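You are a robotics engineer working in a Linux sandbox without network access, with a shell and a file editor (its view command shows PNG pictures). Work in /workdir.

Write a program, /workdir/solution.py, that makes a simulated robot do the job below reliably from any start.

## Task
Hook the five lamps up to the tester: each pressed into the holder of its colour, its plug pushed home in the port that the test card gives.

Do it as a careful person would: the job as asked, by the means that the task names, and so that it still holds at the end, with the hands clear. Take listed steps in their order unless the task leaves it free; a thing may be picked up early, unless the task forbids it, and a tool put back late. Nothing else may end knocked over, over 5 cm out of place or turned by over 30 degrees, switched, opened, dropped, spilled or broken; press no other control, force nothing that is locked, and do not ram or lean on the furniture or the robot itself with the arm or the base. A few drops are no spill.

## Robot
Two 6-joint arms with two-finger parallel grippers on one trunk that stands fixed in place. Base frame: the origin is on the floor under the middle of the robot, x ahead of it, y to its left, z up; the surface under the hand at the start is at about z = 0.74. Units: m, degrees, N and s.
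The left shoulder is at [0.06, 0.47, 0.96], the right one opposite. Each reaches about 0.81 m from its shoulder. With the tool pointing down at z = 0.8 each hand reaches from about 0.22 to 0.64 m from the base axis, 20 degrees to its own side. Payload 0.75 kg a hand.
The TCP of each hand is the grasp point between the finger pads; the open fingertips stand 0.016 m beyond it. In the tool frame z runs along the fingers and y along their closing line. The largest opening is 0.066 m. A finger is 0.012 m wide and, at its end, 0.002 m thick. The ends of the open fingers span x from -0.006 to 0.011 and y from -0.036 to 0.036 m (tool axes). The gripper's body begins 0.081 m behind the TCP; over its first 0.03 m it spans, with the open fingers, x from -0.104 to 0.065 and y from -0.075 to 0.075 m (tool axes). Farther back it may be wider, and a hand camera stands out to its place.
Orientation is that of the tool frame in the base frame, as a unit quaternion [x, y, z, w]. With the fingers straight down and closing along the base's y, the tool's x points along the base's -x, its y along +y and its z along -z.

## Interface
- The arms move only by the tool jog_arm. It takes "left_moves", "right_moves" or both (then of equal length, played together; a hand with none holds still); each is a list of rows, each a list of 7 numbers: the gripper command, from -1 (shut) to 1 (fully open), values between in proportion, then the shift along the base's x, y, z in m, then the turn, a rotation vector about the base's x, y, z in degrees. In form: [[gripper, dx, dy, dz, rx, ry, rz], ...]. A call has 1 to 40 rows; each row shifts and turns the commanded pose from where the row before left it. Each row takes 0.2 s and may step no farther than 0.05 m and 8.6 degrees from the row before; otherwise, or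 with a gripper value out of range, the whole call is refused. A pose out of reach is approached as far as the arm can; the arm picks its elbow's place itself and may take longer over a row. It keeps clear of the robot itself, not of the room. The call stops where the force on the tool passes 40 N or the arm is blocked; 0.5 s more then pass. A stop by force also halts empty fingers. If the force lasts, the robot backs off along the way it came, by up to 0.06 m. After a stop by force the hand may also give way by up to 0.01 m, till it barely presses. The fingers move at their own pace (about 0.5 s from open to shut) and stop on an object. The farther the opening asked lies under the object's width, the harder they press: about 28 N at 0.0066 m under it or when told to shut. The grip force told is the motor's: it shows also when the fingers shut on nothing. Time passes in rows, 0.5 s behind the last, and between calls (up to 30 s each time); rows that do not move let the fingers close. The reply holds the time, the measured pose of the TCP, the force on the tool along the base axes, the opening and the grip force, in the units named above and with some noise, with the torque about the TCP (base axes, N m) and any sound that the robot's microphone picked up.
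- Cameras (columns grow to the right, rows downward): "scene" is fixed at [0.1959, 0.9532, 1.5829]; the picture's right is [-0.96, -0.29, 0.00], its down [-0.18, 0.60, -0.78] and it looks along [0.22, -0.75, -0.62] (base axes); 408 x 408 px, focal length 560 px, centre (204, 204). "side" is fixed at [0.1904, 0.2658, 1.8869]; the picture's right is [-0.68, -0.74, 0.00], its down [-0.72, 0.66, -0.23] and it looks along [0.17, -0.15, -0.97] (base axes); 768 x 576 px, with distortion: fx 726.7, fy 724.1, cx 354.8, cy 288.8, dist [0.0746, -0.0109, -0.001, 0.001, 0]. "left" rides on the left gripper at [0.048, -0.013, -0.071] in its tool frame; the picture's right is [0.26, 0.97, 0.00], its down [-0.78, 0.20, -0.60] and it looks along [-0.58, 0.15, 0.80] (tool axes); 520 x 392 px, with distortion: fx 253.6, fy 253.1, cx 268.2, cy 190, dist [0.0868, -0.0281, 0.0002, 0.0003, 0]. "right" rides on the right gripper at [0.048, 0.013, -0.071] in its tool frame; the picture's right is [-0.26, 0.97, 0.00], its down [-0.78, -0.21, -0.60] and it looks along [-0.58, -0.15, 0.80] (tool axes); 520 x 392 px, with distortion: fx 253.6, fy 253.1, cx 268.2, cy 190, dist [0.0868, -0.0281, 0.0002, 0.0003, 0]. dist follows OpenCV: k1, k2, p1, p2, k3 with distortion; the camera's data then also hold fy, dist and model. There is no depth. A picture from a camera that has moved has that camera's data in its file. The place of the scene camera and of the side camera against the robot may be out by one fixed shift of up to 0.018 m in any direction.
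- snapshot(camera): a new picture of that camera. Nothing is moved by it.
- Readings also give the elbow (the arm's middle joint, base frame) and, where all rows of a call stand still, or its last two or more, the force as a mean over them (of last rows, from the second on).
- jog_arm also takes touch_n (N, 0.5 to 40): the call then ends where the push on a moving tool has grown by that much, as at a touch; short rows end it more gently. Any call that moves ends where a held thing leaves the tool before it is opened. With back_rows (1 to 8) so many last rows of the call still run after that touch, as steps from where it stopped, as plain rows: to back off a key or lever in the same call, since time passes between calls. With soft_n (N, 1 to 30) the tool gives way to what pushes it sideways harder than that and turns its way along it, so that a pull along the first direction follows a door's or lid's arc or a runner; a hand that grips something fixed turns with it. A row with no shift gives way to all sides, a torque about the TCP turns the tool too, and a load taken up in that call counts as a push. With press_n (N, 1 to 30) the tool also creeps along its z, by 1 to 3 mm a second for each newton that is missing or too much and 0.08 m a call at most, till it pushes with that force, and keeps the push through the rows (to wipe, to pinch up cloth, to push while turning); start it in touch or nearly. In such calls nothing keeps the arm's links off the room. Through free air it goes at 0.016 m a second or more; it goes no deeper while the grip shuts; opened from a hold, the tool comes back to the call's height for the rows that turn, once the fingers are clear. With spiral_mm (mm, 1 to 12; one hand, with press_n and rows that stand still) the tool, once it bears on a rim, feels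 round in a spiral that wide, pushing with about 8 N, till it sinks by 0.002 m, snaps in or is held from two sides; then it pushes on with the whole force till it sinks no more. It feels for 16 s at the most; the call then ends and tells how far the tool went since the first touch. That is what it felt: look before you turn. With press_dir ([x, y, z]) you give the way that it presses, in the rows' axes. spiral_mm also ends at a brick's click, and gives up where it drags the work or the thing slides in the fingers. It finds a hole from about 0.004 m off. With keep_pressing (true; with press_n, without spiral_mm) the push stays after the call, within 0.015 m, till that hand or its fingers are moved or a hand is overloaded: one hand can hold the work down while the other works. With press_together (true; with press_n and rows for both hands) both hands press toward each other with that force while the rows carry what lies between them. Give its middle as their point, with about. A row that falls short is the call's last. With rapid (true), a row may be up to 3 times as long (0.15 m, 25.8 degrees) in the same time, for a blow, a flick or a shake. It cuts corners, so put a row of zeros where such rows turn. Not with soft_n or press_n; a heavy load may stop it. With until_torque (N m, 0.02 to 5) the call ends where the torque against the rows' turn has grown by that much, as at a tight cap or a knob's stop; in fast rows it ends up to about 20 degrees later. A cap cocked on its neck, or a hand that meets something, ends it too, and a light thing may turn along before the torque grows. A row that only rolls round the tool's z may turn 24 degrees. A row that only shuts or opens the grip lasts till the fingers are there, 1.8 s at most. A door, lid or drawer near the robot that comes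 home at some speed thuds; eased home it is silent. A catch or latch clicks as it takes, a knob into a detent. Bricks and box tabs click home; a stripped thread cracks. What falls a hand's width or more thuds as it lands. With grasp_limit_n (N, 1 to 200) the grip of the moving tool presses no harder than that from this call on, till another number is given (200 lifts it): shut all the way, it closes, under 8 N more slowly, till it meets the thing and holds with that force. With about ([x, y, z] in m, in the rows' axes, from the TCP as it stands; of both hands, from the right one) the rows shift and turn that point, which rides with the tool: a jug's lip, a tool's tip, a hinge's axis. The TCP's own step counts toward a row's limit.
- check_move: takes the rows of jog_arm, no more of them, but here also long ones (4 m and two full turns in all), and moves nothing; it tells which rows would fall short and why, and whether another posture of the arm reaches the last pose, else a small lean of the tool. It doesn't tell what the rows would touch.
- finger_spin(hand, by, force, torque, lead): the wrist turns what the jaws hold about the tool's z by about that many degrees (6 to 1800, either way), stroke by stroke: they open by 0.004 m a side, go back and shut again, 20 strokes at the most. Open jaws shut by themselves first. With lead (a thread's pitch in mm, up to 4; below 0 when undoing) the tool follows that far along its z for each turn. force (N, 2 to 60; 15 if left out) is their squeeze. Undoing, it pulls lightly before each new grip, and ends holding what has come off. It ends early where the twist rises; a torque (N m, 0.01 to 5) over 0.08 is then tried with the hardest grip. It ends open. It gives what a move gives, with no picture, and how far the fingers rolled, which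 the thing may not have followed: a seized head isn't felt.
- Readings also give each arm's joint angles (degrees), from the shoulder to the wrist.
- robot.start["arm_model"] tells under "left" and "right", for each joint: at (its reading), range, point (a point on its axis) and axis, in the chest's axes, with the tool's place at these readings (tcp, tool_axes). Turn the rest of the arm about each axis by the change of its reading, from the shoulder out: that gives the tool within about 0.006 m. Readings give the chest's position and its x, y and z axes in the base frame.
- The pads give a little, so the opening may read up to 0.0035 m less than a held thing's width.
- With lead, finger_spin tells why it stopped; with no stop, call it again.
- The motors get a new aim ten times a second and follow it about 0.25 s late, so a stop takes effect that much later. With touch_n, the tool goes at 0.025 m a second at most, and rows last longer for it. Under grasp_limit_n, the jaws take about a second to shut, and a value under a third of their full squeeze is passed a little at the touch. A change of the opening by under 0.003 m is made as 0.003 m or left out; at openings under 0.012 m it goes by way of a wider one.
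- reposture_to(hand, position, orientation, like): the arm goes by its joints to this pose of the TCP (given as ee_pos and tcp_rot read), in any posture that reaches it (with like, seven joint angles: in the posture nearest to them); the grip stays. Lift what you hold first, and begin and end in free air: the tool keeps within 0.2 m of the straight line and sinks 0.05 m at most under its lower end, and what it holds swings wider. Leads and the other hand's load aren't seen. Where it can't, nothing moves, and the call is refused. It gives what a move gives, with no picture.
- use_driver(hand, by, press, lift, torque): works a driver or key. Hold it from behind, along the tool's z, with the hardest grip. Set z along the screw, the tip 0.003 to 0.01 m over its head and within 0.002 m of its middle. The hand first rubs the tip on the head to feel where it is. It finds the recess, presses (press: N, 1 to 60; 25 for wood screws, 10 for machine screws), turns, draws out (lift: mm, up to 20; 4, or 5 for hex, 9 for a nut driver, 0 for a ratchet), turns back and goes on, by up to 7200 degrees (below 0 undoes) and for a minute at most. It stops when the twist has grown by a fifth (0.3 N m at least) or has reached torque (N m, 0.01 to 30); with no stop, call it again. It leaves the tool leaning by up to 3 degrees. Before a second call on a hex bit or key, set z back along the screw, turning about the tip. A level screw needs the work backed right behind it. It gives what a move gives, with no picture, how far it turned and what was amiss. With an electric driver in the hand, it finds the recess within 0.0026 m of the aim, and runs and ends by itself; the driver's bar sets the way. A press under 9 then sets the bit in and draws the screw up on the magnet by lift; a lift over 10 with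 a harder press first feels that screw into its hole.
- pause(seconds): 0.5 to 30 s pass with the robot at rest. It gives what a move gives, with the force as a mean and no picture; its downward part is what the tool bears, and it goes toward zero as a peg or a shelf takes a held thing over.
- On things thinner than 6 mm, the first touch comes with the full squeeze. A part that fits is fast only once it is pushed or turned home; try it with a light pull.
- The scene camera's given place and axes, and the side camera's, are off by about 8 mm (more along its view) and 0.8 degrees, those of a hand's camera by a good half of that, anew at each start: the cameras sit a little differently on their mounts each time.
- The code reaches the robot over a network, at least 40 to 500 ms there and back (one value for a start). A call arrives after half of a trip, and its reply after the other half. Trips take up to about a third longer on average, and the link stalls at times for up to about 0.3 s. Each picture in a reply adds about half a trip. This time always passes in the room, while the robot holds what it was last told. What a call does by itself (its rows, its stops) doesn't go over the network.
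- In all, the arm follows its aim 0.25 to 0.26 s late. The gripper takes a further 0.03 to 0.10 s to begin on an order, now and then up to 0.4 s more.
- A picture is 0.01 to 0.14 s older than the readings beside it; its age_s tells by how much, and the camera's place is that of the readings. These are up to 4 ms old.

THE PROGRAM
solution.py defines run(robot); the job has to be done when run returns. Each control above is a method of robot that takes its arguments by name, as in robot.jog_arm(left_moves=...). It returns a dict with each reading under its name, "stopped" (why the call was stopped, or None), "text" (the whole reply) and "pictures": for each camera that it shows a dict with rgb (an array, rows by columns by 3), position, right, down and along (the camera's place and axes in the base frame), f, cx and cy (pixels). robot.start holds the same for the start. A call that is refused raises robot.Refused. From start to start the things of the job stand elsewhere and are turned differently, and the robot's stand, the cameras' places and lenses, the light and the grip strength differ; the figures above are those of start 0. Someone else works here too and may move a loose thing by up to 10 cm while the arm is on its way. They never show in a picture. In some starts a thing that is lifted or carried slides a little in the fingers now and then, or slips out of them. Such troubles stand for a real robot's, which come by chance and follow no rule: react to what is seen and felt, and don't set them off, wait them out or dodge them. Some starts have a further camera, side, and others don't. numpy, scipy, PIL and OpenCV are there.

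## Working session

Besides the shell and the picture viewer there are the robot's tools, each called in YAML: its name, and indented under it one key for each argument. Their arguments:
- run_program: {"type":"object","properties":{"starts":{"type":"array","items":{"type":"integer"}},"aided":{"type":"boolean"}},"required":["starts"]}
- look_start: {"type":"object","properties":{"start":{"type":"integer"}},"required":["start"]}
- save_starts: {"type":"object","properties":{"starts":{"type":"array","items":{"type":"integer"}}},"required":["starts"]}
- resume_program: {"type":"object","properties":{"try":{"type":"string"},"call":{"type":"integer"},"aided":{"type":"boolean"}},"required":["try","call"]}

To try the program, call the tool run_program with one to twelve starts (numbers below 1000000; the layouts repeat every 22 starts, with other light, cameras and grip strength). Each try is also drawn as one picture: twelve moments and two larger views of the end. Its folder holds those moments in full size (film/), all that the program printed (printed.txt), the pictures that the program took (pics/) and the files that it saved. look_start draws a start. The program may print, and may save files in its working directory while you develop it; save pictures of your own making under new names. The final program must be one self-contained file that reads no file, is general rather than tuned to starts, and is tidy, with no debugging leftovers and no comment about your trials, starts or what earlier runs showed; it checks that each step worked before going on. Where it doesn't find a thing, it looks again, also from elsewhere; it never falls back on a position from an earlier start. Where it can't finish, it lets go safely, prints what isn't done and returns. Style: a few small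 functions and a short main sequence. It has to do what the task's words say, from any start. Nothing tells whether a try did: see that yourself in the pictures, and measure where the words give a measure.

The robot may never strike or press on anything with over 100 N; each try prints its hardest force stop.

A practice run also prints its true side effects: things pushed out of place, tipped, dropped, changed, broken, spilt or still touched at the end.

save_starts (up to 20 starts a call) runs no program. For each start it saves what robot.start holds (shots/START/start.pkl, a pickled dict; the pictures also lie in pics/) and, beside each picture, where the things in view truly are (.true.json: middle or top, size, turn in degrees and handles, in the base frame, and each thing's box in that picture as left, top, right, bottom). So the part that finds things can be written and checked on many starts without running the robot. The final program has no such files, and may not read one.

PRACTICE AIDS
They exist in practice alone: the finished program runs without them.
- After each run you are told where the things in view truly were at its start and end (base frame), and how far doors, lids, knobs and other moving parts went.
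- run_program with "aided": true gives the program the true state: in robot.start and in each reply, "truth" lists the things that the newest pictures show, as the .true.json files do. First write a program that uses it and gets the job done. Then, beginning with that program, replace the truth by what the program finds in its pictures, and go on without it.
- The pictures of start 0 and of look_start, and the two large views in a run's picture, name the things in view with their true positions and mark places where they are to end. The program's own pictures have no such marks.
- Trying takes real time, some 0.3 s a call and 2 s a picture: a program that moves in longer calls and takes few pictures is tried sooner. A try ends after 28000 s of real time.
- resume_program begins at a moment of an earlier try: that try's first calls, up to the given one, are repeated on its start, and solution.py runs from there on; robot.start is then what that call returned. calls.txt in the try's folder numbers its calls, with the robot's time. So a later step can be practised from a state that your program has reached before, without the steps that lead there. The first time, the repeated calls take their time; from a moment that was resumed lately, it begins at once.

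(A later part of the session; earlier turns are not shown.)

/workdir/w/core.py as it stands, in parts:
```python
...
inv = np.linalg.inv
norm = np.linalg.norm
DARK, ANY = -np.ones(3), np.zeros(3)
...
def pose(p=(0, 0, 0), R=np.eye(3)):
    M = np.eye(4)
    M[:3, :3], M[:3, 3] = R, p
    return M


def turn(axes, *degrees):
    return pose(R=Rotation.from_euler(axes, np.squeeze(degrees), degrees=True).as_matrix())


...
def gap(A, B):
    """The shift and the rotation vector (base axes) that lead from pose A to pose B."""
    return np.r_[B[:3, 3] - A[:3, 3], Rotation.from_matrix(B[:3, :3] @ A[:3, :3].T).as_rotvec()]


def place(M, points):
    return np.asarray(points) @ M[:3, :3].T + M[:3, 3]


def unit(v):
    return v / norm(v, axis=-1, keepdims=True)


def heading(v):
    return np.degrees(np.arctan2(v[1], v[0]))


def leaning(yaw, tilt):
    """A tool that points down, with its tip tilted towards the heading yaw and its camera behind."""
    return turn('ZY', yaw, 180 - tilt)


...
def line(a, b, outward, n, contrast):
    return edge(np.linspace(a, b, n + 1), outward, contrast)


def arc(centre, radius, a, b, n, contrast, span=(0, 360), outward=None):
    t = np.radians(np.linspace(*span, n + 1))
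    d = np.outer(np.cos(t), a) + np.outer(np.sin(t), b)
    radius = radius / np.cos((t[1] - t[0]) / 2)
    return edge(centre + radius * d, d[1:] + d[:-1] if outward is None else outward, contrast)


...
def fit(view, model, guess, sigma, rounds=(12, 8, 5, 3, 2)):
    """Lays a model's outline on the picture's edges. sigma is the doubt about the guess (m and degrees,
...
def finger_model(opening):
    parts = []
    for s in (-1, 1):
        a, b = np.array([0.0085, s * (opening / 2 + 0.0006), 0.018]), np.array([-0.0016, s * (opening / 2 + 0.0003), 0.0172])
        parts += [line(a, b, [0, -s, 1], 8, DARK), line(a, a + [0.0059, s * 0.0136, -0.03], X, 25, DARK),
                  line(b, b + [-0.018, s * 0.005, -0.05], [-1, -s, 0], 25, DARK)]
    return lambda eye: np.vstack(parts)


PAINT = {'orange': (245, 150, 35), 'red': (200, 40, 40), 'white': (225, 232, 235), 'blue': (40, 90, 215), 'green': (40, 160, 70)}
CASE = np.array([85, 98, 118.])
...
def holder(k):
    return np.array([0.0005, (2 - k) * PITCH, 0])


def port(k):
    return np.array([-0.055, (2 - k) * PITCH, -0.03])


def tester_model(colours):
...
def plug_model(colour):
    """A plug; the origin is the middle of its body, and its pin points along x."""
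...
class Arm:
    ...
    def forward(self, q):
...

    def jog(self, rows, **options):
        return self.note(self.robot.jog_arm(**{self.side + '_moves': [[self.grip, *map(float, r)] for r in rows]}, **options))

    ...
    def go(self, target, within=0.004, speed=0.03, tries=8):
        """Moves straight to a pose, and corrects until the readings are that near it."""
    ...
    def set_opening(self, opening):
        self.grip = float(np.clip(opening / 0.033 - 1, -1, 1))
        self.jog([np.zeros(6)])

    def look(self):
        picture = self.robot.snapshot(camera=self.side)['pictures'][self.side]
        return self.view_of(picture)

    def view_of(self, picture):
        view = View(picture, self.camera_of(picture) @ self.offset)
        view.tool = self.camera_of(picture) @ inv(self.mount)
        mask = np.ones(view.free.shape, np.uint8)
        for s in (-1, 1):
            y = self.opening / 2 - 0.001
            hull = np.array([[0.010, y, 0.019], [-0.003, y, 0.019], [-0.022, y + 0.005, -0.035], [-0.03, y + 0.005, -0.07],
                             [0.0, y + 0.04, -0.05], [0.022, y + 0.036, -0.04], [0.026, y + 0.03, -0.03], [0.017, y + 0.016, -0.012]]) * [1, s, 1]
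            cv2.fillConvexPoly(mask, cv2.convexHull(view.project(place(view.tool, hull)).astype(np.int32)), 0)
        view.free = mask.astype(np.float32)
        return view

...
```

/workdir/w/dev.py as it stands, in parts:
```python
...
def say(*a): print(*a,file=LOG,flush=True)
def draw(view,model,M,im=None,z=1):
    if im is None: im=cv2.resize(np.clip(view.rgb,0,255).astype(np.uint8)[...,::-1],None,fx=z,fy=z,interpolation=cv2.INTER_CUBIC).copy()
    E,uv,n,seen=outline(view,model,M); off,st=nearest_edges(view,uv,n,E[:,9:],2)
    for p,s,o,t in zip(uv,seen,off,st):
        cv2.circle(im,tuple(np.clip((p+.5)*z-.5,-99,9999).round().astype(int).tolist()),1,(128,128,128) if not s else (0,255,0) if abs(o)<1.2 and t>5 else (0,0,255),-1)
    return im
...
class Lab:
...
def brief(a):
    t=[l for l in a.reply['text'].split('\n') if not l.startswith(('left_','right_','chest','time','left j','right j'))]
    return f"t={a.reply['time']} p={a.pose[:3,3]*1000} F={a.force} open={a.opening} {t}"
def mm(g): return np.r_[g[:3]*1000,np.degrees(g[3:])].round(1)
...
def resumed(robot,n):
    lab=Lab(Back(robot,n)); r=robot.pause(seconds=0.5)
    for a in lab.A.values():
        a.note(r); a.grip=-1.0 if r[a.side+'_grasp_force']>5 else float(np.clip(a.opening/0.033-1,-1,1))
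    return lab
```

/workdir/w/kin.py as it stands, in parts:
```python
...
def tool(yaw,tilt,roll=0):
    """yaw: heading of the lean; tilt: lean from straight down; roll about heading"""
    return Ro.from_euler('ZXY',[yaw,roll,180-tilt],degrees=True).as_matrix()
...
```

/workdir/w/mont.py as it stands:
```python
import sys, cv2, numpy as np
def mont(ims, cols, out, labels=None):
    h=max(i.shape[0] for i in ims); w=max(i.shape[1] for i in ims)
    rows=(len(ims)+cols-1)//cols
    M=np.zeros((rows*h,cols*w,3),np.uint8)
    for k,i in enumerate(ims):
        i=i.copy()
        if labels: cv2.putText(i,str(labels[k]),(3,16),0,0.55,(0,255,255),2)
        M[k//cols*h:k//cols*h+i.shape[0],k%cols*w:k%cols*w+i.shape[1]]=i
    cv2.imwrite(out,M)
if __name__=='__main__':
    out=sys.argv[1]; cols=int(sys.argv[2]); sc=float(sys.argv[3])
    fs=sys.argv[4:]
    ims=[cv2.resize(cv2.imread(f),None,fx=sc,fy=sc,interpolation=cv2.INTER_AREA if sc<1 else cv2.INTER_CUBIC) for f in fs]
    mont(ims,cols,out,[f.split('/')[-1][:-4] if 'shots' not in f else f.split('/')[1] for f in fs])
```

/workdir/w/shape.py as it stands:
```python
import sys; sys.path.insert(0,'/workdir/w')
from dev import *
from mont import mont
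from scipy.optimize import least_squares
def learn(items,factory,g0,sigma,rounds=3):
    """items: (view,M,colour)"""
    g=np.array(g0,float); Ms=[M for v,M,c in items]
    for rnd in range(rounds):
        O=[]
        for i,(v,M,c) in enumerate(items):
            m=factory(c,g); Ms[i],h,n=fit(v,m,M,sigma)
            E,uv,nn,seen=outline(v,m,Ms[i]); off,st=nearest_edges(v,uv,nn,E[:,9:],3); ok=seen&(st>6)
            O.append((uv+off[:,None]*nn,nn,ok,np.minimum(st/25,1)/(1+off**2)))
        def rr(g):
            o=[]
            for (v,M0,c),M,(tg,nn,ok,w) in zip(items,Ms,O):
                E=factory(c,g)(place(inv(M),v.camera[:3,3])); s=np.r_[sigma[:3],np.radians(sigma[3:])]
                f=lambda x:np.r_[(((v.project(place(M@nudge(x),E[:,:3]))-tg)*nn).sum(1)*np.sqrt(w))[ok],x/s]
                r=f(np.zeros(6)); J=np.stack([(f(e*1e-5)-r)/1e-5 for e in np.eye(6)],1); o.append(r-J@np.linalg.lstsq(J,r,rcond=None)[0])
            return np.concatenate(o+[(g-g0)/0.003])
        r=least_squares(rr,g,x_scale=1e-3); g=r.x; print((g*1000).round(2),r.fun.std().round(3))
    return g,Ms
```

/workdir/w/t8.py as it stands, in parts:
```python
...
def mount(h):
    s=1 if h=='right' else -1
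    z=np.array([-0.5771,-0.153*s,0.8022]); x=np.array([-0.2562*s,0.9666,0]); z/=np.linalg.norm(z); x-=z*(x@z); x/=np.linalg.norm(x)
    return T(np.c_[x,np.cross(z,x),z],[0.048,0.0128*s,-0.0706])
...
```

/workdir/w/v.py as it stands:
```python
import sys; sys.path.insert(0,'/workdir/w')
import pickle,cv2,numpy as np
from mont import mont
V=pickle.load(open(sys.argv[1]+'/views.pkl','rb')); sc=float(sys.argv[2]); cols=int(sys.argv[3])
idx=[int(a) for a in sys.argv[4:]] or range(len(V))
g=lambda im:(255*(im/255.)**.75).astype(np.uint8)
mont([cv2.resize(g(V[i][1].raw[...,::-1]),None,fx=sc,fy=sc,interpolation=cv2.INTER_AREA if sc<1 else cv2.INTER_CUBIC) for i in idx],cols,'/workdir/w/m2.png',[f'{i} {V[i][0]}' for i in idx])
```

```bash
cd /workdir; cat > w/t13.py <<'E'
from dev import *
class Fake: pass
r=Fake(); r.start=pickle.load(open('/workdir/shots/19/start.pkl','rb'))
R=Arm(r,'right')
def ik(a,M,q):
    for i in range(40):
        F,J=a.forward(q); e=gap(F,M); q=q+np.linalg.solve(J.T@J+1e-5*np.eye(6),J.T@e)
        if abs(e).max()<1e-6: break
    return q
def path(q,A,B,n=8):
    g=gap(A,B)
    for t in np.linspace(0,1,n*4+1)[1:]:
        q=ik(R,pose(A[:3,3]+t*g[:3],Rotation.from_rotvec(t*g[3:]).as_matrix()@A[:3,:3]),q)
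        if round(t*n*4)%8==0: print('  ',np.degrees(q).round())
    return q
P=[R.pose,pose([0.42,-0.15,0.93])@leaning(20,10),pose([0.311,-0.126,0.85])@leaning(91,40),pose([0.311,-0.126,0.757])@leaning(91,40),pose([0.311,-0.126,0.84])@leaning(91,40),pose([0.37,-0.11,0.84])@leaning(-12,40)]
q=R.joints
for A,B in zip(P,P[1:]): print(B[:3,3]); q=path(q,A,B)
print(R.points,R.axes,np.degrees(R.zero))
print(r.start['arm_model'].keys(), [k for k in r.start if k not in('pictures',)])
print(r.start['text'][:1500])
E
cd w; python3 t13.py; head -30 ../runs/009_start19/calls.txt | tail -12
```

```text
[ 0.42 -0.15  0.93]
   [44. 21. 80. -1. 78. 39.]
   [44. 21. 82. -3. 73. 34.]
   [44. 21. 84. -4. 68. 30.]
   [43. 21. 87. -4. 63. 25.]
[ 0.311 -0.126  0.85 ]
   [ 44.  15. 101.   2.  46.   5.]
   [ 43.  13. 112.  17.  33. -24.]
   [ 42.  13. 120.  45.  28. -67.]
   [  40.   16.  124.   70.   32. -110.]
[ 0.311 -0.126  0.757]
   [  40.   20.  125.   76.   31. -117.]
   [  40.   23.  125.   83.   30. -125.]
   [  40.   28.  124.   90.   30. -133.]
   [  40.   32.  124.   96.   30. -140.]
[ 0.311 -0.126  0.84 ]
   [  40.   28.  124.   91.   30. -134.]
   [  40.   24.  125.   85.   30. -127.]
   [  40.   21.  125.   79.   30. -120.]
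   [  40.   17.  124.   73.   31. -113.]
[ 0.37 -0.11  0.84]
   [  48.   15.  128.  100.   11. -114.]
   [  56.   17.  126.  264.   11. -251.]
   [  62.   22.  116.  292.   31. -255.]
   [  64.   30.  101.  308.   52. -249.]
[[ 0.0601 -0.4699  0.9119]
 [ 0.0601 -0.4699  0.96  ]
 [ 0.1782 -0.3553  1.2178]
 [ 0.3197 -0.218   1.1846]
 [ 0.3905 -0.1493  1.168 ]
 [ 0.3887 -0.1511  1.0633]] [[ 0.      0.      1.    ]
 [-0.6964  0.7177  0.    ]
 [-0.6964  0.7177  0.    ]
 [ 0.7077  0.6867 -0.1661]
 [-0.6964  0.7177 -0.0001]
 [-0.0178 -0.0174 -0.9997]] [44.14 21.32 78.24 -0.01 81.86 43.83]
dict_keys(['left', 'right']) ['stopped', 'text', 'time', 'left_ee_pos', 'left_tcp_rot', 'left_ft_force', 'left_torque', 'left_opening', 'left_grasp_force', 'left_joint angles', 'left_elbow', 'right_ee_pos', 'right_tcp_rot', 'right_ft_force', 'right_torque', 'right_opening', 'right_grasp_force', 'right_joint angles', 'right_elbow', 'chest position', 'chest axes', 'arm_model']
time: 0.0
left_ee_pos: [0.2692, 0.1073, 1.0671]
left_tcp_rot: [0.002, 1.0, 0.01, -0.006]
left_ft_force: [0.1, -0.5, -0.7]
left_torque: [0.01, 0.06, -0.05]
left_opening: 0.066
left_grasp_force: 0.1
left_joint angles: [60.0, 12.8, 0.0, 71.9, 0.0, 96.6, 59.8]
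left_elbow: [0.1219, 0.362, 1.239]
right_ee_pos: [0.3872, -0.1527, 0.9683]
right_tcp_rot: [-0.003, 1.0, -0.009, -0.009]
right_ft_force: [0.7, -0.5, -0.3]
right_torque: [-0.01, -0.02, -0.01]
right_opening: 0.066
right_grasp_force: 0.0
right_joint angles: [44.1, 21.3, 0.0, 78.2, 0.0, 81.9, 43.8]
right_elbow: [0.1778, -0.355, 1.2179]
chest position: [0.0001, 0.0001, 0.96]
chest axes: [[1.0, 0.0004, 0.0], [-0.0004, 1.0, 0.0], [0.0, 0.0, 1.0]]
19 21.4 s snapshot
20 22.7 s jog_arm
21 23.5 s jog_arm
22 23.6 s snapshot
23 37.8 s jog_arm
24 37.8 s snapshot
25 40.8 s jog_arm
26 40.8 s snapshot
27 43.2 s jog_arm
28 43.3 s snapshot
29 44.9 s jog_arm
30 45.0 s snapshot
```

```bash
cd /workdir; python3 - <<'E'
s=open('w/core.py').read()
s=s.replace("""a, b = np.array([0.0085, s * (opening / 2 + 0.0006), 0.018]), np.array([-0.0016, s * (opening / 2 + 0.0003), 0.0172])""","""a, b = np.array([0.0085, s * (opening / 2 + 0.0006), 0.016]), np.array([-0.0016, s * (opening / 2 + 0.0003), 0.0152])""")
s=s.replace("[0.010, y, 0.019], [-0.003, y, 0.019], [-0.022, y + 0.005, -0.035]","[0.010, y, 0.017], [-0.003, y, 0.017], [-0.022, y + 0.005, -0.037]").replace("[0.026, y + 0.03, -0.03], [0.017, y + 0.016, -0.012]","[0.026, y + 0.03, -0.032], [0.017, y + 0.016, -0.014]")
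s=s.replace("""    def jog(self, rows""","""    def solve(self, M):
        \"\"\"The joint angles for a tool pose, with the elbow up and the wrist bent down; None if out of reach.\"\"\"
        elbow, wrist = self.points[2], self.points[4]
        a, b = norm(elbow - self.shoulder), norm(wrist - elbow)

        def angles(d):
            r = min(norm(d), a + b)
            return np.array([np.arctan2(d[1], d[0]), -np.arcsin(d[2] / norm(d)) - np.arccos((a * a + r * r - b * b) / (2 * a * r)),
                             -np.arccos(max((a * a + b * b - r * r) / (2 * a * b), -1))])
        d = place(M @ inv(self.tool), wrist) - self.shoulder
        q = self.zero[:3] + angles(d) - angles(wrist - self.shoulder)
        straight, J = self.forward(np.r_[q, 0, 0, 0])
        F = np.c_[J[3:, 3:5], np.cross(J[3:, 3], J[3:, 4])]
        return np.r_[q, Rotation.from_matrix(F.T @ M[:3, :3] @ straight[:3, :3].T @ F).as_euler('XYX')]

    def sweep(self, target):
        \"\"\"Poses on a straight line to the target, turned as even joint motion would turn them.\"\"\"
        start, end = self.solve(self.pose), self.solve(target)
        way = target[:3, 3] - self.pose[:3, 3]
        n = int(max(norm(way) / 0.03, np.degrees(abs(end - start)).sum() / 12, np.degrees(abs(end - start)).max() / 8)) + 1
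        return [pose(self.pose[:3, 3] + t * way, self.forward(start + t * (end - start))[0][:3, :3]) for t in np.linspace(0, 1, n + 1)]

    def travel(self, target, within=0.004):
        path = self.sweep(target)
        rows = []
        for step in map(gap, path, path[1:]):
            n = int(np.degrees(norm(step[3:])) / 8.4) + 1
            rows += [np.r_[step[:3], np.degrees(step[3:])] / n] * n
        for first in range(0, len(rows), 40):
            if self.jog(rows[first:first + 40])['stopped']:
                return False
        return self.go(target, within)

    def jog(self, rows""")
open('w/core.py','w').write(s)
E
cat > w/t13.py <<'E'
from dev import *
class Fake: pass
r=Fake(); r.start=pickle.load(open('/workdir/shots/19/start.pkl','rb'))
rng=np.random.default_rng(0)
for h in ('left','right'):
    R=Arm(r,h)
    print(np.degrees(R.solve(R.pose)-R.joints).round(2), mm(gap(R.pose,R.tool)))
    for i in range(4):
        q=np.radians([rng.uniform(-60,60),rng.uniform(0,40),rng.uniform(60,120),rng.uniform(-120,120),rng.uniform(20,100),rng.uniform(-150,150)])
        print(np.degrees(R.solve(R.forward(q)[0])-q).round(2))
E
cd w; python3 t13.py; cd ..
cat > solution.py <<'E'
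import sys; sys.path.insert(0,'/workdir/w')
from dev import *
def run(robot):
    lab=resumed(robot,19); look,go=lab.look,lab.go
    L,R=lab.A['left'],lab.A['right']
    tm=tester_model(list(PAINT)); pm=plug_model('red'); T=30
    W=pose([0.504,-0.041,0.795])@turn('Z',-12)
    R.set_opening(0.03)
    go(R,pose([0.42,-0.15,0.93])@leaning(20,10))
    P=pose([0.311,-0.126,0.744])@turn('Z',91)
    t=np.radians(T)
    grasp=pose([-0.005,0,0.016*np.cos(t)+0.011*np.sin(t)-0.006+0.0015])@leaning(0,T)
    R.travel(pose([0,0,0.08])@P@grasp)
    go(R,P@pose([-0.012,0,0.022])@grasp); v=look(R,'hover'); P,h,n=fit(v,pm,P,[.005]*3+[2,2,6]); say(h,n,P[:3,3],mm(gap(turn('Z',91),P)))
    P=pose(P[:3,3])@turn('Z',heading(P[:3,0]))
    go(R,P@grasp,0.002,tries=3); v=look(R,'around'); M,h,n=fit(v,pm,P,[.003]*3+[2,2,4]); say(h,n,mm(gap(P,M)))
    R.set_opening(0); say(brief(R)); say(mm(gap(grasp,inv(M)@R.pose)))
    go(R,pose([0,0,0.06])@P@grasp); v=look(R,'lifted'); M,h,n=fit(v,pm,v.tool@inv(grasp),[.003,.001,.003,1,4,1]); say(h,n,mm(gap(grasp,inv(M)@v.tool))); grasp=inv(M)@v.tool
    H=W@pose(port(4)-0.013*X)
    say(R.travel(H@pose([-0.06,0,0.05])@grasp),np.degrees(R.joints)); v=look(R,'high')
    go(R,H@pose([-0.035,0,0.03])@grasp); v=look(R,'mid')
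    go(R,H@pose([-0.025,0,0.015])@grasp); v=look(R,'mid2')
    go(R,H@pose([-0.02,0,0.0])@grasp); v=look(R,'low'); robot.snapshot(camera='scene')
    pickle.dump(grasp,open('grasp.pkl','wb'))
E
```

```text
[ 0.03  0.04 -0.    0.06  0.02 -0.04] [ 0.   0.2  0.   0.  -0.   0. ]
[ 87.19  -0.     0.03 -63.94  51.88 -73.7 ]
[  94.48    0.01   -0.02 -261.15  -41.03  283.47]
[34.28  0.01 -0.   12.   31.5  10.53]
[ 168.12    0.      0.    189.79   42.85 -154.6 ]
[ 0.03  0.11 -0.1  -0.    0.08 -0.07] [-0.2 -0.1 -0.   0.  -0.1 -0.1]
[-0.    0.    0.   -0.    0.01 -0.  ]
[-0.01  0.01 -0.    0.01  0.01 -0.02]
[-0.01  0.01 -0.02  0.    0.01 -0.01]
[-0.   -0.    0.01  0.    0.   -0.  ]
```

resume_program:
  try: "007_start19"
  call: 30
  aided: true

```text
start 19: the program ran to its end; ended at 73 s after 25 calls; force stops 0; side effects: lamp red plug is still touched; picture: runs/011_start19/film.png
truly, at the start (base frame, m): orange lamp lead middle [0.378, 0.119, 0.747]; orange plate lamp middle [0.514, 0.155, 0.774], turned -97.0 degrees; orange lamp plug middle [0.322, -0.025, 0.746], turned -98.0 degrees; red lamp lead middle [0.383, -0.247, 0.747]; red plate lamp middle [0.536, -0.272, 0.774], turned -90.0 degrees; red lamp plug middle [0.311, -0.126, 0.746], turned -97.0 degrees; white lamp lead middle [0.361, 0.275, 0.747]; white plate lamp middle [0.526, 0.264, 0.774], turned -97.0 degrees; white lamp plug middle [0.238, 0.206, 0.746], turned 56.0 degrees; blue lamp lead middle [0.37, -0.319, 0.747]; blue plate lamp middle [0.536, -0.327, 0.774], turned -90.0 degrees; blue lamp plug middle [0.256, -0.236, 0.746], turned 123.0 degrees; green lamp lead middle [0.365, 0.202, 0.747]; green plate lamp middle [0.52, 0.209, 0.774], turned -97.0 degrees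; green lamp plug middle [0.28, 0.091, 0.746], turned -89.0 degrees; lamp tester middle [0.504, -0.041, 0.768], turned -102.0 degrees
truly, at the end (base frame, m): orange lamp lead middle [0.378, 0.119, 0.747]; orange plate lamp middle [0.514, 0.155, 0.774], turned -97.0 degrees; orange lamp plug middle [0.322, -0.025, 0.746], turned -98.0 degrees; red lamp lead middle [0.397, -0.202, 0.751]; red plate lamp middle [0.534, -0.272, 0.774], turned -103.0 degrees; red lamp plug middle [0.395, -0.114, 0.768], turned -54.0 degrees; white lamp lead middle [0.361, 0.275, 0.747]; white plate lamp middle [0.526, 0.264, 0.774], turned -97.0 degrees; white lamp plug middle [0.238, 0.206, 0.746], turned 56.0 degrees; blue lamp lead middle [0.376, -0.189, 0.765]; blue plate lamp middle [0.495, -0.088, 0.807], turned -65.0 degrees; blue lamp plug middle [0.257, -0.232, 0.746], turned -140.0 degrees; green lamp lead middle [0.365, 0.202, 0.747]; green plate lamp middle [0.52, 0.209, 0.774], turned -97.0 degrees; green lamp plug middle [0.28, 0.091, 0.746], turned -89.0 degrees; lamp tester middle [0.504, -0.041, 0.768], turned -102.0 degrees
```

```bash
cd /workdir; cat runs/011_start19/log.txt | cut -c1-250 | tail -n +3;  python3 w/v.py runs/011_start19 0.9 3 1 2 3 4 5 6; tail -3 runs/011_start19/calls.txt
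```

```text
go True 2.5 [ 1.5 -0.5 -1.4] [0.1 0.  0.1] [9.1 7.7 0.3] None
go True 1.2 [ 0.4 -1.8 -0.4] [-0.2  0.1 -0.7] [1.7 2.6 2.9] None
87 98 [ 0.3101 -0.1231  0.7425] [ 310.1 -123.1  742.5    1.1   -1.     0.1]
go False 2.6 [-2.5  0.2 -0.2] [-0.2  0.3  0.2] [ -5.2 -10.4  11.3] None
65 95 [ 0.2  1.1  0.5  1.  -1.   0.3]
t=60.5 p=[ 311.8 -126.5  757.8] F=[-5.  -7.8 10.3] open=0.0108 ['stops so far: 1, the hardest at 42 N']
[ 0.8 -1.7  0.   0.7  0.6 -0.2]
go True 1.2 [ 0.4 -3.4  1.3] [0.1 0.2 0. ] [ 5.1  3.8 -5.4] None
44 54 [ 1.1  0.4 -0.6  0.   0.6 -0.3]
True [ 62.7  29.3  99.5 -38.2  49.9  99.3]
go True 1.1 [0.9 1.6 0.3] [-0.1 -0.1  0.5] [-5.3 -8.8  4.2] None
go True 0.9 [-1.8 -0.3 -1.2] [-0.3  0.1  0.6] [-6.3 -9.2  3.9] None
go True 1.0 [-1.7 -1.9 -1.8] [-0.5  0.4 -0.2] [-2.7 -2.8  4.3] None
53 72.5 s jog_arm
54 72.6 s snapshot
55 72.7 s snapshot
```

View /workdir/w/m2.png

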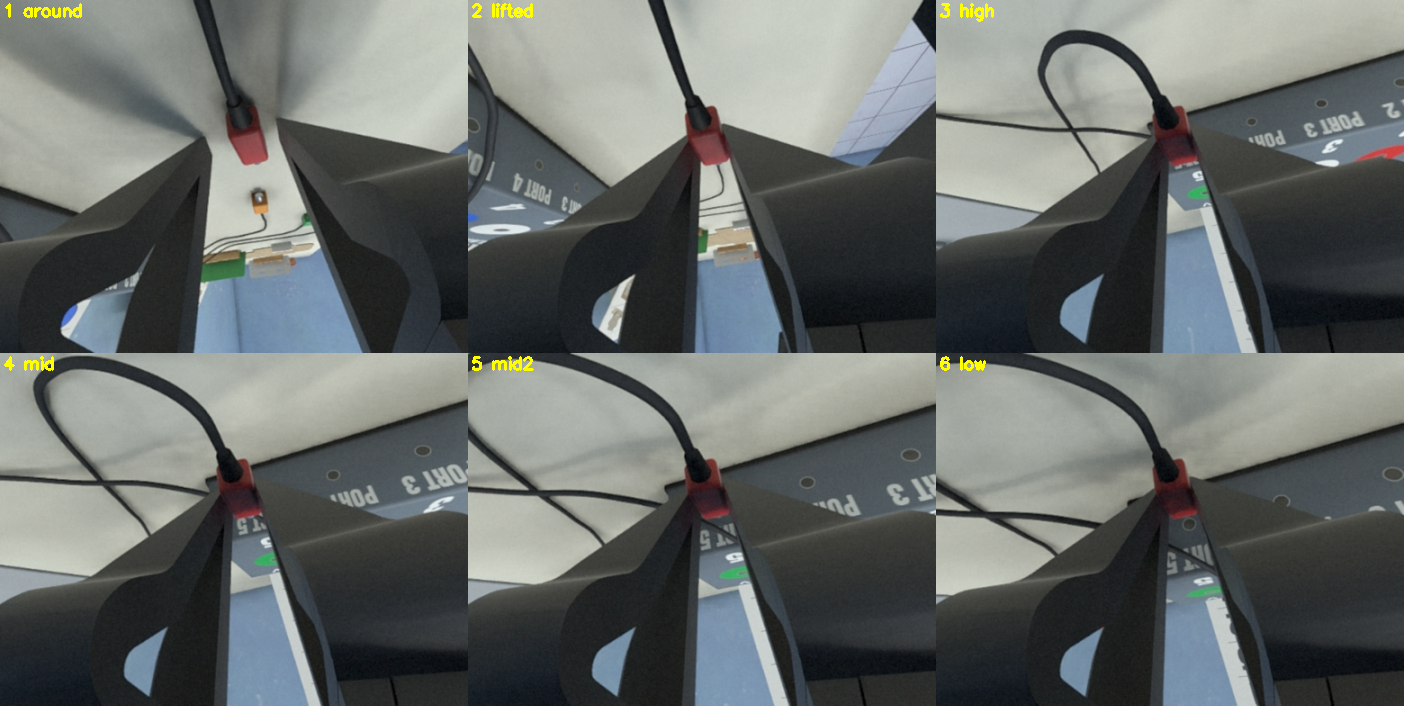

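```bash
cd /workdir; python3 - <<'E'
s=open('w/core.py').read()
s=s.replace("return np.array([np.arctan2(d[1], d[0]), -np","return np.array([np.arctan2(d[1], d[0]) * np.sign(self.axes[0, 2]), -np")
open('w/core.py','w').write(s)
E
cd w; python3 t13.py | head -5
cat > t14.py <<'E'
from shape import *
def face(c,g):
    r0,r1,zp,xb,zb,ye=g
    parts=[line([xb,-0.125,zb],[xb,0.125,zb],[-1,0,-1],100,DARK)]
    for k in range(5):
        p=port(k)*[1,1,0]+zp*Z
        parts+=[arc(p,r0,Y,Z,12,DARK),arc(p,r1,Y,Z,12,-DARK),arc(holder(k),0.0184,X,Y,32,PAINT[list(PAINT)[k]]-CASE)]
    for s in(-1,1): parts+=[line([xb,s*ye,zb],[xb,s*ye,zb+0.003],s*Y,2,DARK),line([-0.055,s*0.13,-0.05],[-0.055,s*0.13,-0.003],s*Y,12,DARK)]
    return lambda eye:np.vstack(parts)
V=pickle.load(open('../runs/011_start19/views.pkl','rb'))
W=pose([0.504,-0.041,0.795])@turn('Z',-12)
g0=np.array([0.003,0.004,-0.03,-0.0572,-0.055,0.132])
it=[(V[i][1],W,0) for i in (3,4,5,6)]
it=[(v,fit(v,face(c,g0),M,[.005]*3+[1.5]*3)[0],c) for v,M,c in it]
g,Ms=learn(it,face,g0,[.003]*3+[1.5]*3,2)
for (v,M0,c),M in zip(it,Ms): print(mm(gap(W@pose(port(4)),M@pose(port(4)))))
mont([draw(v,face(c,g),M,z=2.2)[150:600,400:] for (v,_,c),M in zip(it,Ms)],2,'m2.png')
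E
python3 t14.py
```

```text
[ 0.03  0.04 -0.    0.06  0.02 -0.05] [ 0.   0.2  0.   0.  -0.   0. ]
[-0.   -0.    0.03 -0.01  0.01  0.03]
[-0.01  0.01 -0.02 -0.01  0.01  0.01]
[ 0.01  0.01 -0.    0.    0.    0.01]
[ 0.    0.    0.   -0.    0.    0.01]
[  3.06   4.17 -30.33 -56.86 -55.22 132.64] 0.218
[  3.06   4.17 -30.44 -57.01 -55.08 133.09] 0.217
[ 8.6 -1.4 -1.2 -2.2 -0.9 -0.3]
[ 5.5  0.3  1.  -0.6 -0.7  1.5]
[ 2.9 -6.4  2.  -0.7  0.9  1. ]
[ 4.5  0.3  1.5 -0.6 -0.2  1.5]
```

View /workdir/w/m2.png

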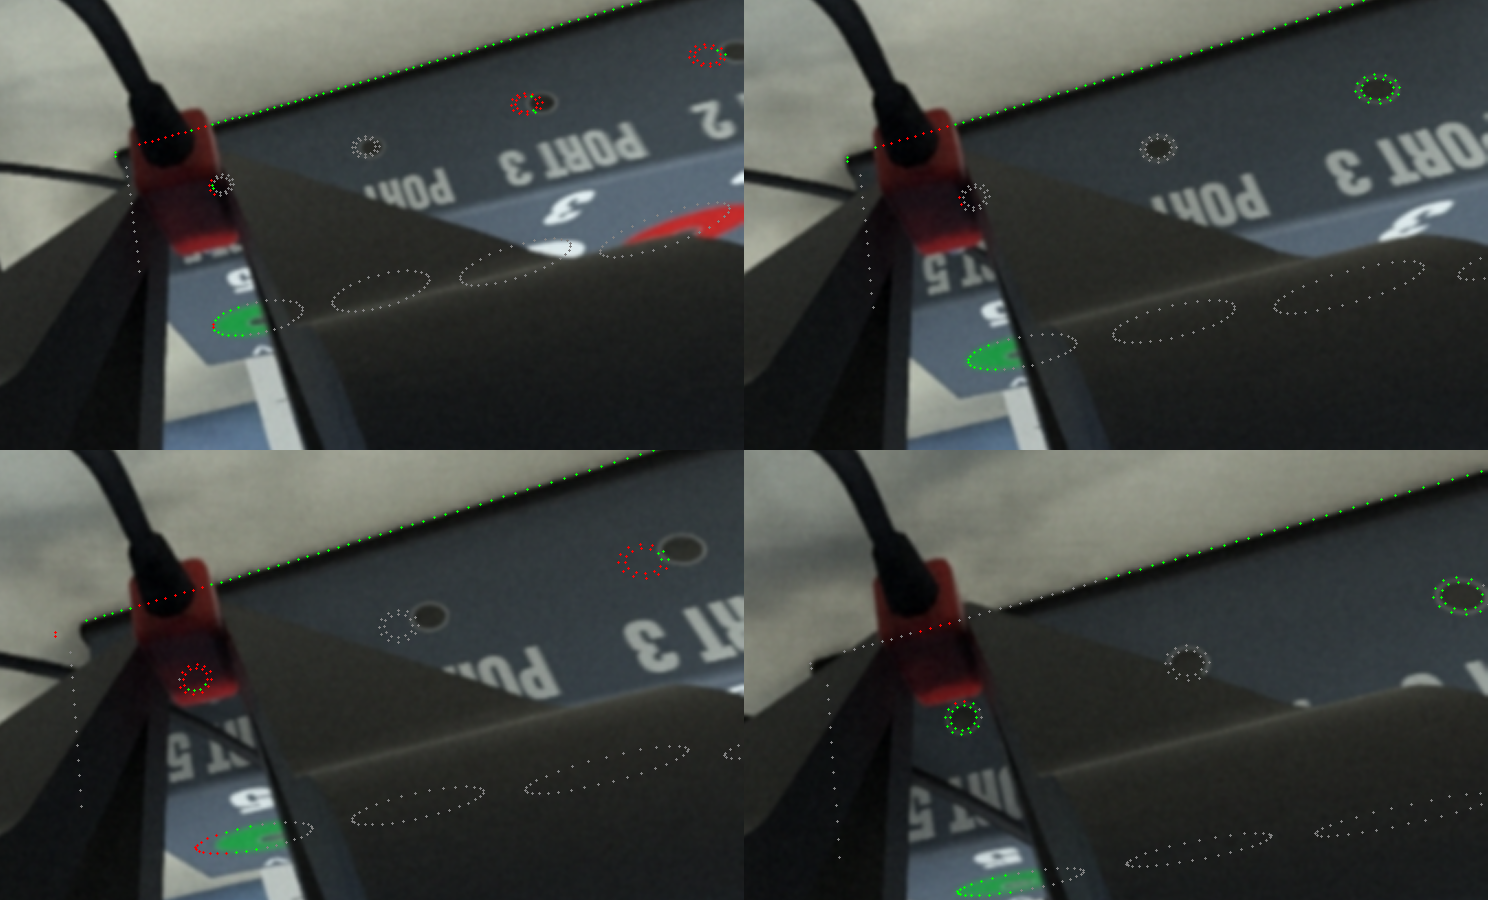

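```bash
cd /workdir; cat > solution.py <<'E'
import sys; sys.path.insert(0,'/workdir/w')
from dev import *
def run(robot):
    lab=resumed(robot,19); look,go=lab.look,lab.go
    L,R=lab.A['left'],lab.A['right']
    grasp=pickle.load(open('/workdir/runs/011_start19/grasp.pkl','rb')); pm=plug_model('red')
    W=pose([0.504,-0.041,0.795])@turn('Z',-12)
    H=pose([0.0045,0.0003,0.0015])@W@pose(port(4))@turn('Z',1.5)@pose(-0.013*X)
    rel=lambda:mm(gap(np.eye(4),inv(H)@R.pose@inv(grasp)))
    go(R,H@pose([-0.014,0,0.0])@grasp,0.001); v=look(R,'low'); say(rel())
    R.jog([np.zeros(6)]*2,press_n=20,press_dir=list(H[:3,0]),spiral_mm=4); say(brief(R)); say(rel())
    v=look(R,'in'); say(lab.T.get('red lamp plug'),lab.T.get('lamp tester'))
    M,h,n=fit(v,pm,v.tool@inv(grasp),[.003,.001,.003,1,4,1]); say(h,n,mm(gap(grasp,inv(M)@v.tool)))
    R.set_opening(0.025); say(brief(R)); v=look(R,'open');say(lab.T.get('red lamp plug'))
    go(R,R.pose@pose([0,0,-0.03])); v=look(R,'back')
    go(R,R.pose@pose([0,0,-0.04])); v=look(R,'back');robot.snapshot(camera='side')
E
```

```text
(no output)
```

resume_program:
  try: "011_start19"
  call: 55
  aided: true

```text
start 19: the program ran to its end; ended at 91 s after 14 calls; force stops 0; side effects: none; picture: runs/012_start19/film.png
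truly, at the start (base frame, m): orange lamp lead middle [0.378, 0.119, 0.747]; orange plate lamp middle [0.514, 0.155, 0.774], turned -97.0 degrees; orange lamp plug middle [0.322, -0.025, 0.746], turned -98.0 degrees; red lamp lead middle [0.383, -0.247, 0.747]; red plate lamp middle [0.536, -0.272, 0.774], turned -90.0 degrees; red lamp plug middle [0.311, -0.126, 0.746], turned -97.0 degrees; white lamp lead middle [0.361, 0.275, 0.747]; white plate lamp middle [0.526, 0.264, 0.774], turned -97.0 degrees; white lamp plug middle [0.238, 0.206, 0.746], turned 56.0 degrees; blue lamp lead middle [0.37, -0.319, 0.747]; blue plate lamp middle [0.536, -0.327, 0.774], turned -90.0 degrees; blue lamp plug middle [0.256, -0.236, 0.746], turned 123.0 degrees; green lamp lead middle [0.365, 0.202, 0.747]; green plate lamp middle [0.52, 0.209, 0.774], turned -97.0 degrees; green lamp plug middle [0.28, 0.091, 0.746], turned -89.0 degrees; lamp tester middle [0.504, -0.041, 0.768], turned -102.0 degrees
truly, at the end (base frame, m): orange lamp lead middle [0.378, 0.119, 0.747]; orange plate lamp middle [0.514, 0.155, 0.774], turned -97.0 degrees; orange lamp plug middle [0.322, -0.025, 0.746], turned -98.0 degrees; red lamp lead middle [0.41, -0.212, 0.751]; red plate lamp middle [0.534, -0.272, 0.774], turned -103.0 degrees; red lamp plug middle [0.449, -0.135, 0.766], turned -11.0 degrees; white lamp lead middle [0.361, 0.275, 0.747]; white plate lamp middle [0.526, 0.264, 0.774], turned -97.0 degrees; white lamp plug middle [0.238, 0.206, 0.746], turned 56.0 degrees; blue lamp lead middle [0.398, -0.197, 0.764]; blue plate lamp middle [0.519, -0.089, 0.807], turned -54.0 degrees; blue lamp plug middle [0.258, -0.231, 0.746], turned -130.0 degrees; green lamp lead middle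 [0.365, 0.202, 0.747]; green plate lamp middle [0.52, 0.209, 0.774], turned -97.0 degrees; green lamp plug middle [0.28, 0.091, 0.746], turned -89.0 degrees; lamp tester middle [0.52, -0.041, 0.768], turned -91.0 degrees
```

```bash
cd /workdir; cat runs/012_start19/log.txt | cut -c1-450 | tail -n +3;  python3 w/v.py runs/012_start19 0.9 3
```

```text
go True 1.6 [ 0.  -0.   0.5] [ 0.  -0.3 -0. ] [ 5.6  9.5 -6. ] None
[-14.1   0.   -0.5  -0.1   0.3   0. ]
t=85.8 p=[ 451.9 -135.2  779. ] F=[0.1 0.1 2. ] open=0.011 ['the right tool went since the first touch: [0.039, -0.0141, -0.0019]', 'heard: snap', 'stops so far: 1, the hardest at 42 N', 'stopped in row 2 (right hand): it sank and bears again, or is held from two sides; the commanded pose is now the measured one']
[35.3 -7.7 -2.  -1.4  2.7  2.8]
{'name': 'red lamp plug', 'centre': [0.449, -0.134, 0.767], 'size': [0.012, 0.012, 0.046], 'yaw': -8.0, 'tilt': 88, 'foot_top_z': [0.76, 0.773]} {'name': 'lamp tester', 'centre': [0.52, -0.041, 0.768], 'size': [0.26, 0.11, 0.055], 'yaw': -91.0, 'tilt': 0, 'foot_top_z': [0.74, 0.795]}
46 58 [ 2.1  0.6 -0.2 -0.1  1.2 -0.8]
t=87.3 p=[ 452.  -134.9  779. ] F=[0.8 1.7 1.5] open=0.0251 ['stops so far: 1, the hardest at 42 N']
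{'name': 'red lamp plug', 'centre': [0.449, -0.135, 0.766], 'size': [0.012, 0.012, 0.046], 'yaw': -10.0, 'tilt': 89, 'foot_top_z': [0.76, 0.773]}
go True 1.9 [2.2 0.4 0.6] [-0.3 -0.1 -0.4] [ 7.8  9.1 -4.9] None
go True 1.1 [-2.2 -0.1 -1.1] [-0.   0.3  0.1] [ 7.1  8.2 -5.3] None
```

View /workdir/w/m2.png

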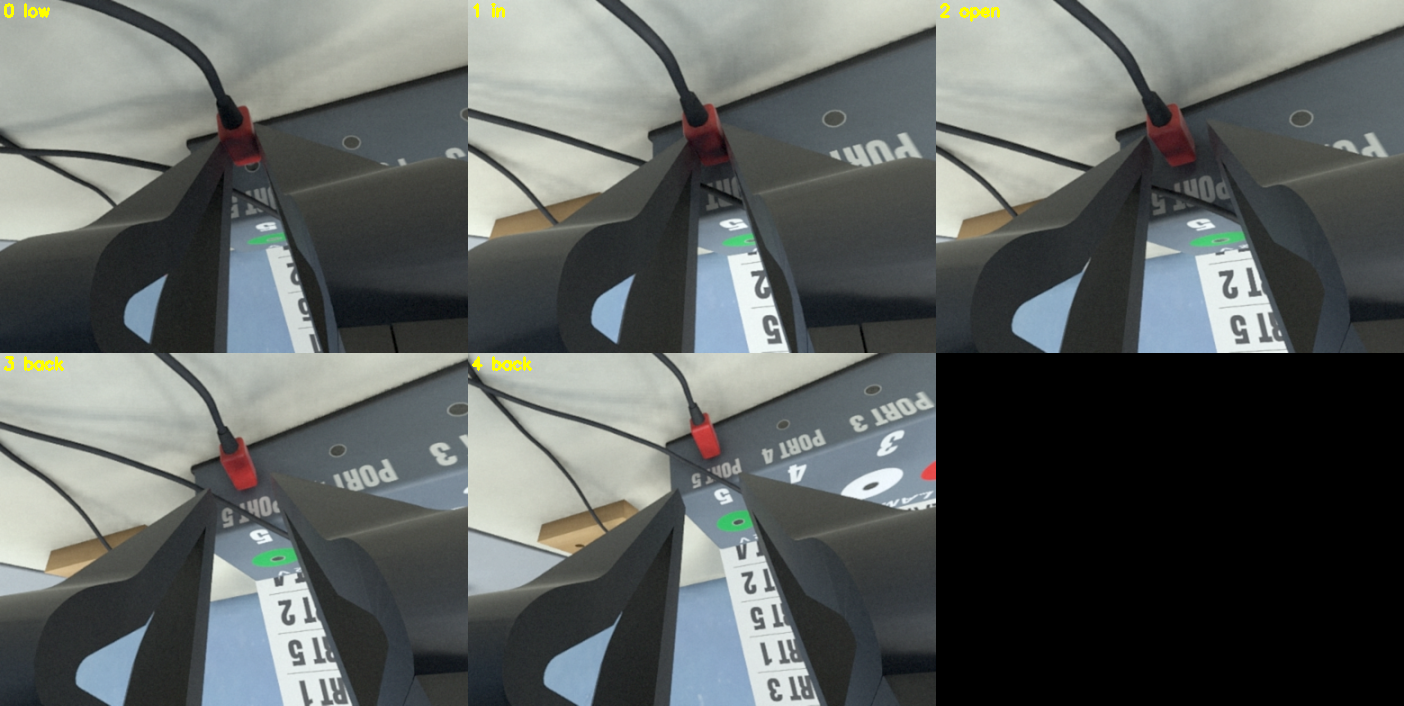

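```bash
cd /workdir
cat > solution.py <<'E'
import sys; sys.path.insert(0,'/workdir/w')
from dev import *
def run(robot):
    lab=resumed(robot,19); look,go=lab.look,lab.go
    L,R=lab.A['left'],lab.A['right']
    grasp=pickle.load(open('/workdir/runs/011_start19/grasp.pkl','rb')); pm=plug_model('red')
    W=pose([0.504,-0.041,0.795])@turn('Z',-12)
    H=pose([0.0045,0.0003,0.0015])@W@pose(port(4))@turn('Z',1.5)@pose(-0.013*X)
    rel=lambda:mm(gap(np.eye(4),inv(H)@R.pose@inv(grasp)))
    go(R,H@pose([-0.02,0,0.0])@grasp,0.002)
    go(R,H@pose([-0.013,0,0.0])@grasp,0.001); say(rel())
    for i in range(26):
        R.jog([np.r_[0.002*H[:3,0],0,0,0],np.zeros(6),np.zeros(6)])
        s=''
        if i%3==2:
            look(R,'s'); t=lab.T.get('lamp tester'); s=(t['centre'],t['yaw'],lab.T['red lamp plug']['centre'])
        say(i,rel(),(H[:3,:3].T@R.reply['right_mean force']).round(1),[l for l in R.reply['text'].split('\n') if 'heard' in l],s)
    say(list(R.reply))
E
```

```text
(no output)
```

resume_program:
  try: "011_start19"
  call: 55
  aided: true

```text
start 19: the program ran to its end; ended at 108 s after 37 calls; force stops 1, the hardest at 40 N; side effects: lamp red plug is still touched; lamp blue lead is still touched; picture: runs/013_start19/film.png
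truly, at the start (base frame, m): orange lamp lead middle [0.378, 0.119, 0.747]; orange plate lamp middle [0.514, 0.155, 0.774], turned -97.0 degrees; orange lamp plug middle [0.322, -0.025, 0.746], turned -98.0 degrees; red lamp lead middle [0.383, -0.247, 0.747]; red plate lamp middle [0.536, -0.272, 0.774], turned -90.0 degrees; red lamp plug middle [0.311, -0.126, 0.746], turned -97.0 degrees; white lamp lead middle [0.361, 0.275, 0.747]; white plate lamp middle [0.526, 0.264, 0.774], turned -97.0 degrees; white lamp plug middle [0.238, 0.206, 0.746], turned 56.0 degrees; blue lamp lead middle [0.37, -0.319, 0.747]; blue plate lamp middle [0.536, -0.327, 0.774], turned -90.0 degrees; blue lamp plug middle [0.256, -0.236, 0.746], turned 123.0 degrees; green lamp lead middle [0.365, 0.202, 0.747]; green plate lamp middle [0.52, 0.209, 0.774], turned -97.0 degrees; green lamp plug middle [0.28, 0.091, 0.746], turned -89.0 degrees; lamp tester middle [0.504, -0.041, 0.768], turned -102.0 degrees
truly, at the end (base frame, m): orange lamp lead middle [0.378, 0.119, 0.747]; orange plate lamp middle [0.514, 0.155, 0.774], turned -97.0 degrees; orange lamp plug middle [0.322, -0.025, 0.746], turned -98.0 degrees; red lamp lead middle [0.402, -0.205, 0.75]; red plate lamp middle [0.534, -0.272, 0.774], turned -103.0 degrees; red lamp plug middle [0.418, -0.121, 0.766], turned 67.0 degrees; white lamp lead middle [0.361, 0.275, 0.747]; white plate lamp middle [0.526, 0.264, 0.774], turned -97.0 degrees; white lamp plug middle [0.238, 0.206, 0.746], turned 56.0 degrees; blue lamp lead middle [0.384, -0.193, 0.764]; blue plate lamp middle [0.495, -0.088, 0.807], turned -65.0 degrees; blue lamp plug middle [0.257, -0.232, 0.746], turned -116.0 degrees; green lamp lead middle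 [0.365, 0.202, 0.747]; green plate lamp middle [0.52, 0.209, 0.774], turned -97.0 degrees; green lamp plug middle [0.28, 0.091, 0.746], turned -89.0 degrees; lamp tester middle [0.504, -0.041, 0.768], turned -102.0 degrees
```

```bash
cd /workdir; cat runs/013_start19/log.txt | cut -c1-450 | tail -n +3
```

```text
go True 0.8 [-1.1  1.1  0.8] [ 0.1 -0.   0.3] [ 4.2  8.8 -6.5] None
go True 0.8 [0.7 0.1 0.5] [ 0.2 -0.2  0.2] [-6.7 -9.   3.2] None
[-13.7  -0.3  -0.5  -0.2   0.1  -0.2]
0 [-11.3  -0.1  -0.7  -0.3   0.3  -0.2] [-5.1 -9.9  3. ] [] 
1 [-9.6  0.4 -0.9 -0.3  0.2 -0.2] [-5.4 -9.3  3.1] [] 
2 [-8.1 -0.1 -1.  -0.3  0.2 -0.2] [-4.6 -8.5  2.6] [] ([0.504, -0.041, 0.768], -102.0, [0.409, -0.119, 0.767])
3 [-7.4 -0.3 -1.3 -0.4  0.4 -0.1] [ -6.6 -10.    3.1] [] 
4 [-6.7 -0.1 -1.2 -0.5  0.3 -0.1] [-7.  -9.9  4.3] [] 
5 [-5.9 -0.2 -1.1 -0.6  0.3  0.1] [ -7.9 -11.1   4.6] [] ([0.504, -0.041, 0.768], -102.0, [0.41, -0.119, 0.767])
6 [-5.1 -0.1 -1.4 -0.7  0.5  0.1] [-10.6 -13.8   5.9] [] 
7 [-5.  -0.  -1.4 -0.6  0.6  0.1] [-11.  -15.    6.7] [] 
8 [-4.8  0.1 -1.5 -0.8  0.6  0.2] [-13.8 -17.1   9.5] [] ([0.504, -0.041, 0.768], -102.0, [0.411, -0.119, 0.767])
9 [-3.7 -0.1 -1.3 -0.8  0.6  0.2] [-14.2 -17.1   9.7] [] 
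10 [-3.1  0.  -1.3 -1.1  0.8  0.2] [-16.5 -19.4  10.8] [] 
11 [-2.8  0.1 -1.3 -1.1  0.9  0.2] [-17.6 -20.2  10.8] [] ([0.504, -0.041, 0.768], -102.0, [0.413, -0.119, 0.767])
12 [-2.1  0.5 -1.6 -1.2  0.9  0.3] [-18.7 -21.3  12.4] [] 
13 [-1.8  0.6 -2.2 -1.3  1.   0.3] [-20.7 -22.5  13.4] [] 
14 [ 1.8  0.1 -2.3 -1.2  1.   0.2] [-18.1 -20.   12.5] ['heard: snap'] ([0.504, -0.041, 0.768], -102.0, [0.418, -0.12, 0.766])
15 [ 2.   0.  -2.5 -1.3  1.1  0.4] [-21.1 -23.3  14.2] [] 
16 [ 2.1 -0.  -2.5 -1.5  1.1  0.5] [-22.4 -24.8  15.2] [] 
17 [ 2.1 -0.  -2.6 -1.6  1.1  0.5] [-23.9 -26.   16.2] [] ([0.504, -0.041, 0.768], -102.0, [0.418, -0.12, 0.766])
18 [ 1.9 -0.3 -2.4 -1.8  1.3  0.3] [-25.5 -27.3  17.2] [] 
19 [ 1.9 -0.3 -2.4 -1.8  1.3  0.3] [0.  3.6 2. ] [] 
20 [ 1.9 -0.3 -2.4 -1.8  1.3  0.3] [-3.4 -2.2  2.7] [] ([0.504, -0.041, 0.768], -102.0, [0.418, -0.12, 0.766])
21 [ 1.9 -0.4 -2.4 -1.9  1.3  0.4] [-6.5 -7.2  4.6] [] 
22 [ 1.9 -0.5 -2.4 -2.   1.3  0.7] [ -9.9 -12.    6.8] [] 
23 [ 2.  -0.4 -2.4 -2.   1.4  0.7] [-11.6 -14.    7.1] [] ([0.504, -0.041, 0.768], -102.0, [0.418, -0.121, 0.766])
24 [ 2.  -0.5 -2.4 -2.2  1.5  0.8] [-13.7 -17.2   8.3] [] 
25 [ 2.  -0.4 -2.4 -2.2  1.6  0.8] [-15.3 -18.5   9.7] [] 
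['stopped', 'text', 'time', 'left_ee_pos', 'left_tcp_rot', 'left_ft_force', 'left_mean force', 'left_torque', 'left_opening', 'left_grasp_force', 'left_joint angles', 'left_elbow', 'right_ee_pos', 'right_tcp_rot', 'right_ft_force', 'right_mean force', 'right_torque', 'right_opening', 'right_grasp_force', 'right_joint angles', 'right_elbow', "right joints allow a turn about the tool's z of", 'chest position', 'chest axes', 'stops so far', 'truth',
```

```bash
cd /workdir
cat > solution.py <<'E'
import sys; sys.path.insert(0,'/workdir/w')
from dev import *
def overlook(a,p,dist,tilt,yaw=None):
    if yaw is None: yaw=heading(np.array(p)-a.shoulder)
    M=leaning(yaw,tilt); ray=M[:3,:3]@unit(np.array([-0.26,0,1]))
    return pose(np.array(p)-dist*ray-M[:3,:3]@a.mount[:3,3])@M
def run(robot):
    lab=Lab(robot); look,go=lab.look,lab.go
    L,R=lab.A['left'],lab.A['right']
    def see(a,M,tag):
        say(tag,a.travel(M,0.02),M[:3,3],np.degrees(a.joints).round()); look(a,tag)
    L.travel(pose([0.3,0.55,1.0])@leaning(0,0),0.02)
    see(R,overlook(R,[0.48,-0.05,0.795],0.33,10,10),'tester')
    see(R,pose([0.42,-0.1,0.95])@leaning(10,30),'card')
    see(R,overlook(R,[0.53,-0.3,0.79],0.3,5),'rack')
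    see(R,overlook(R,[0.3,-0.15,0.746],0.3,-10),'plugs')
    R.travel(pose([0.3,-0.55,1.0])@leaning(0,0),0.02)
    see(L,overlook(L,[0.53,0.25,0.79],0.3,5),'rack')
    see(L,pose([0.42,0.1,0.95])@leaning(-10,30),'card')
    see(L,overlook(L,[0.3,0.1,0.746],0.3,-10),'plugs')
E
```

```text
(no output)
```

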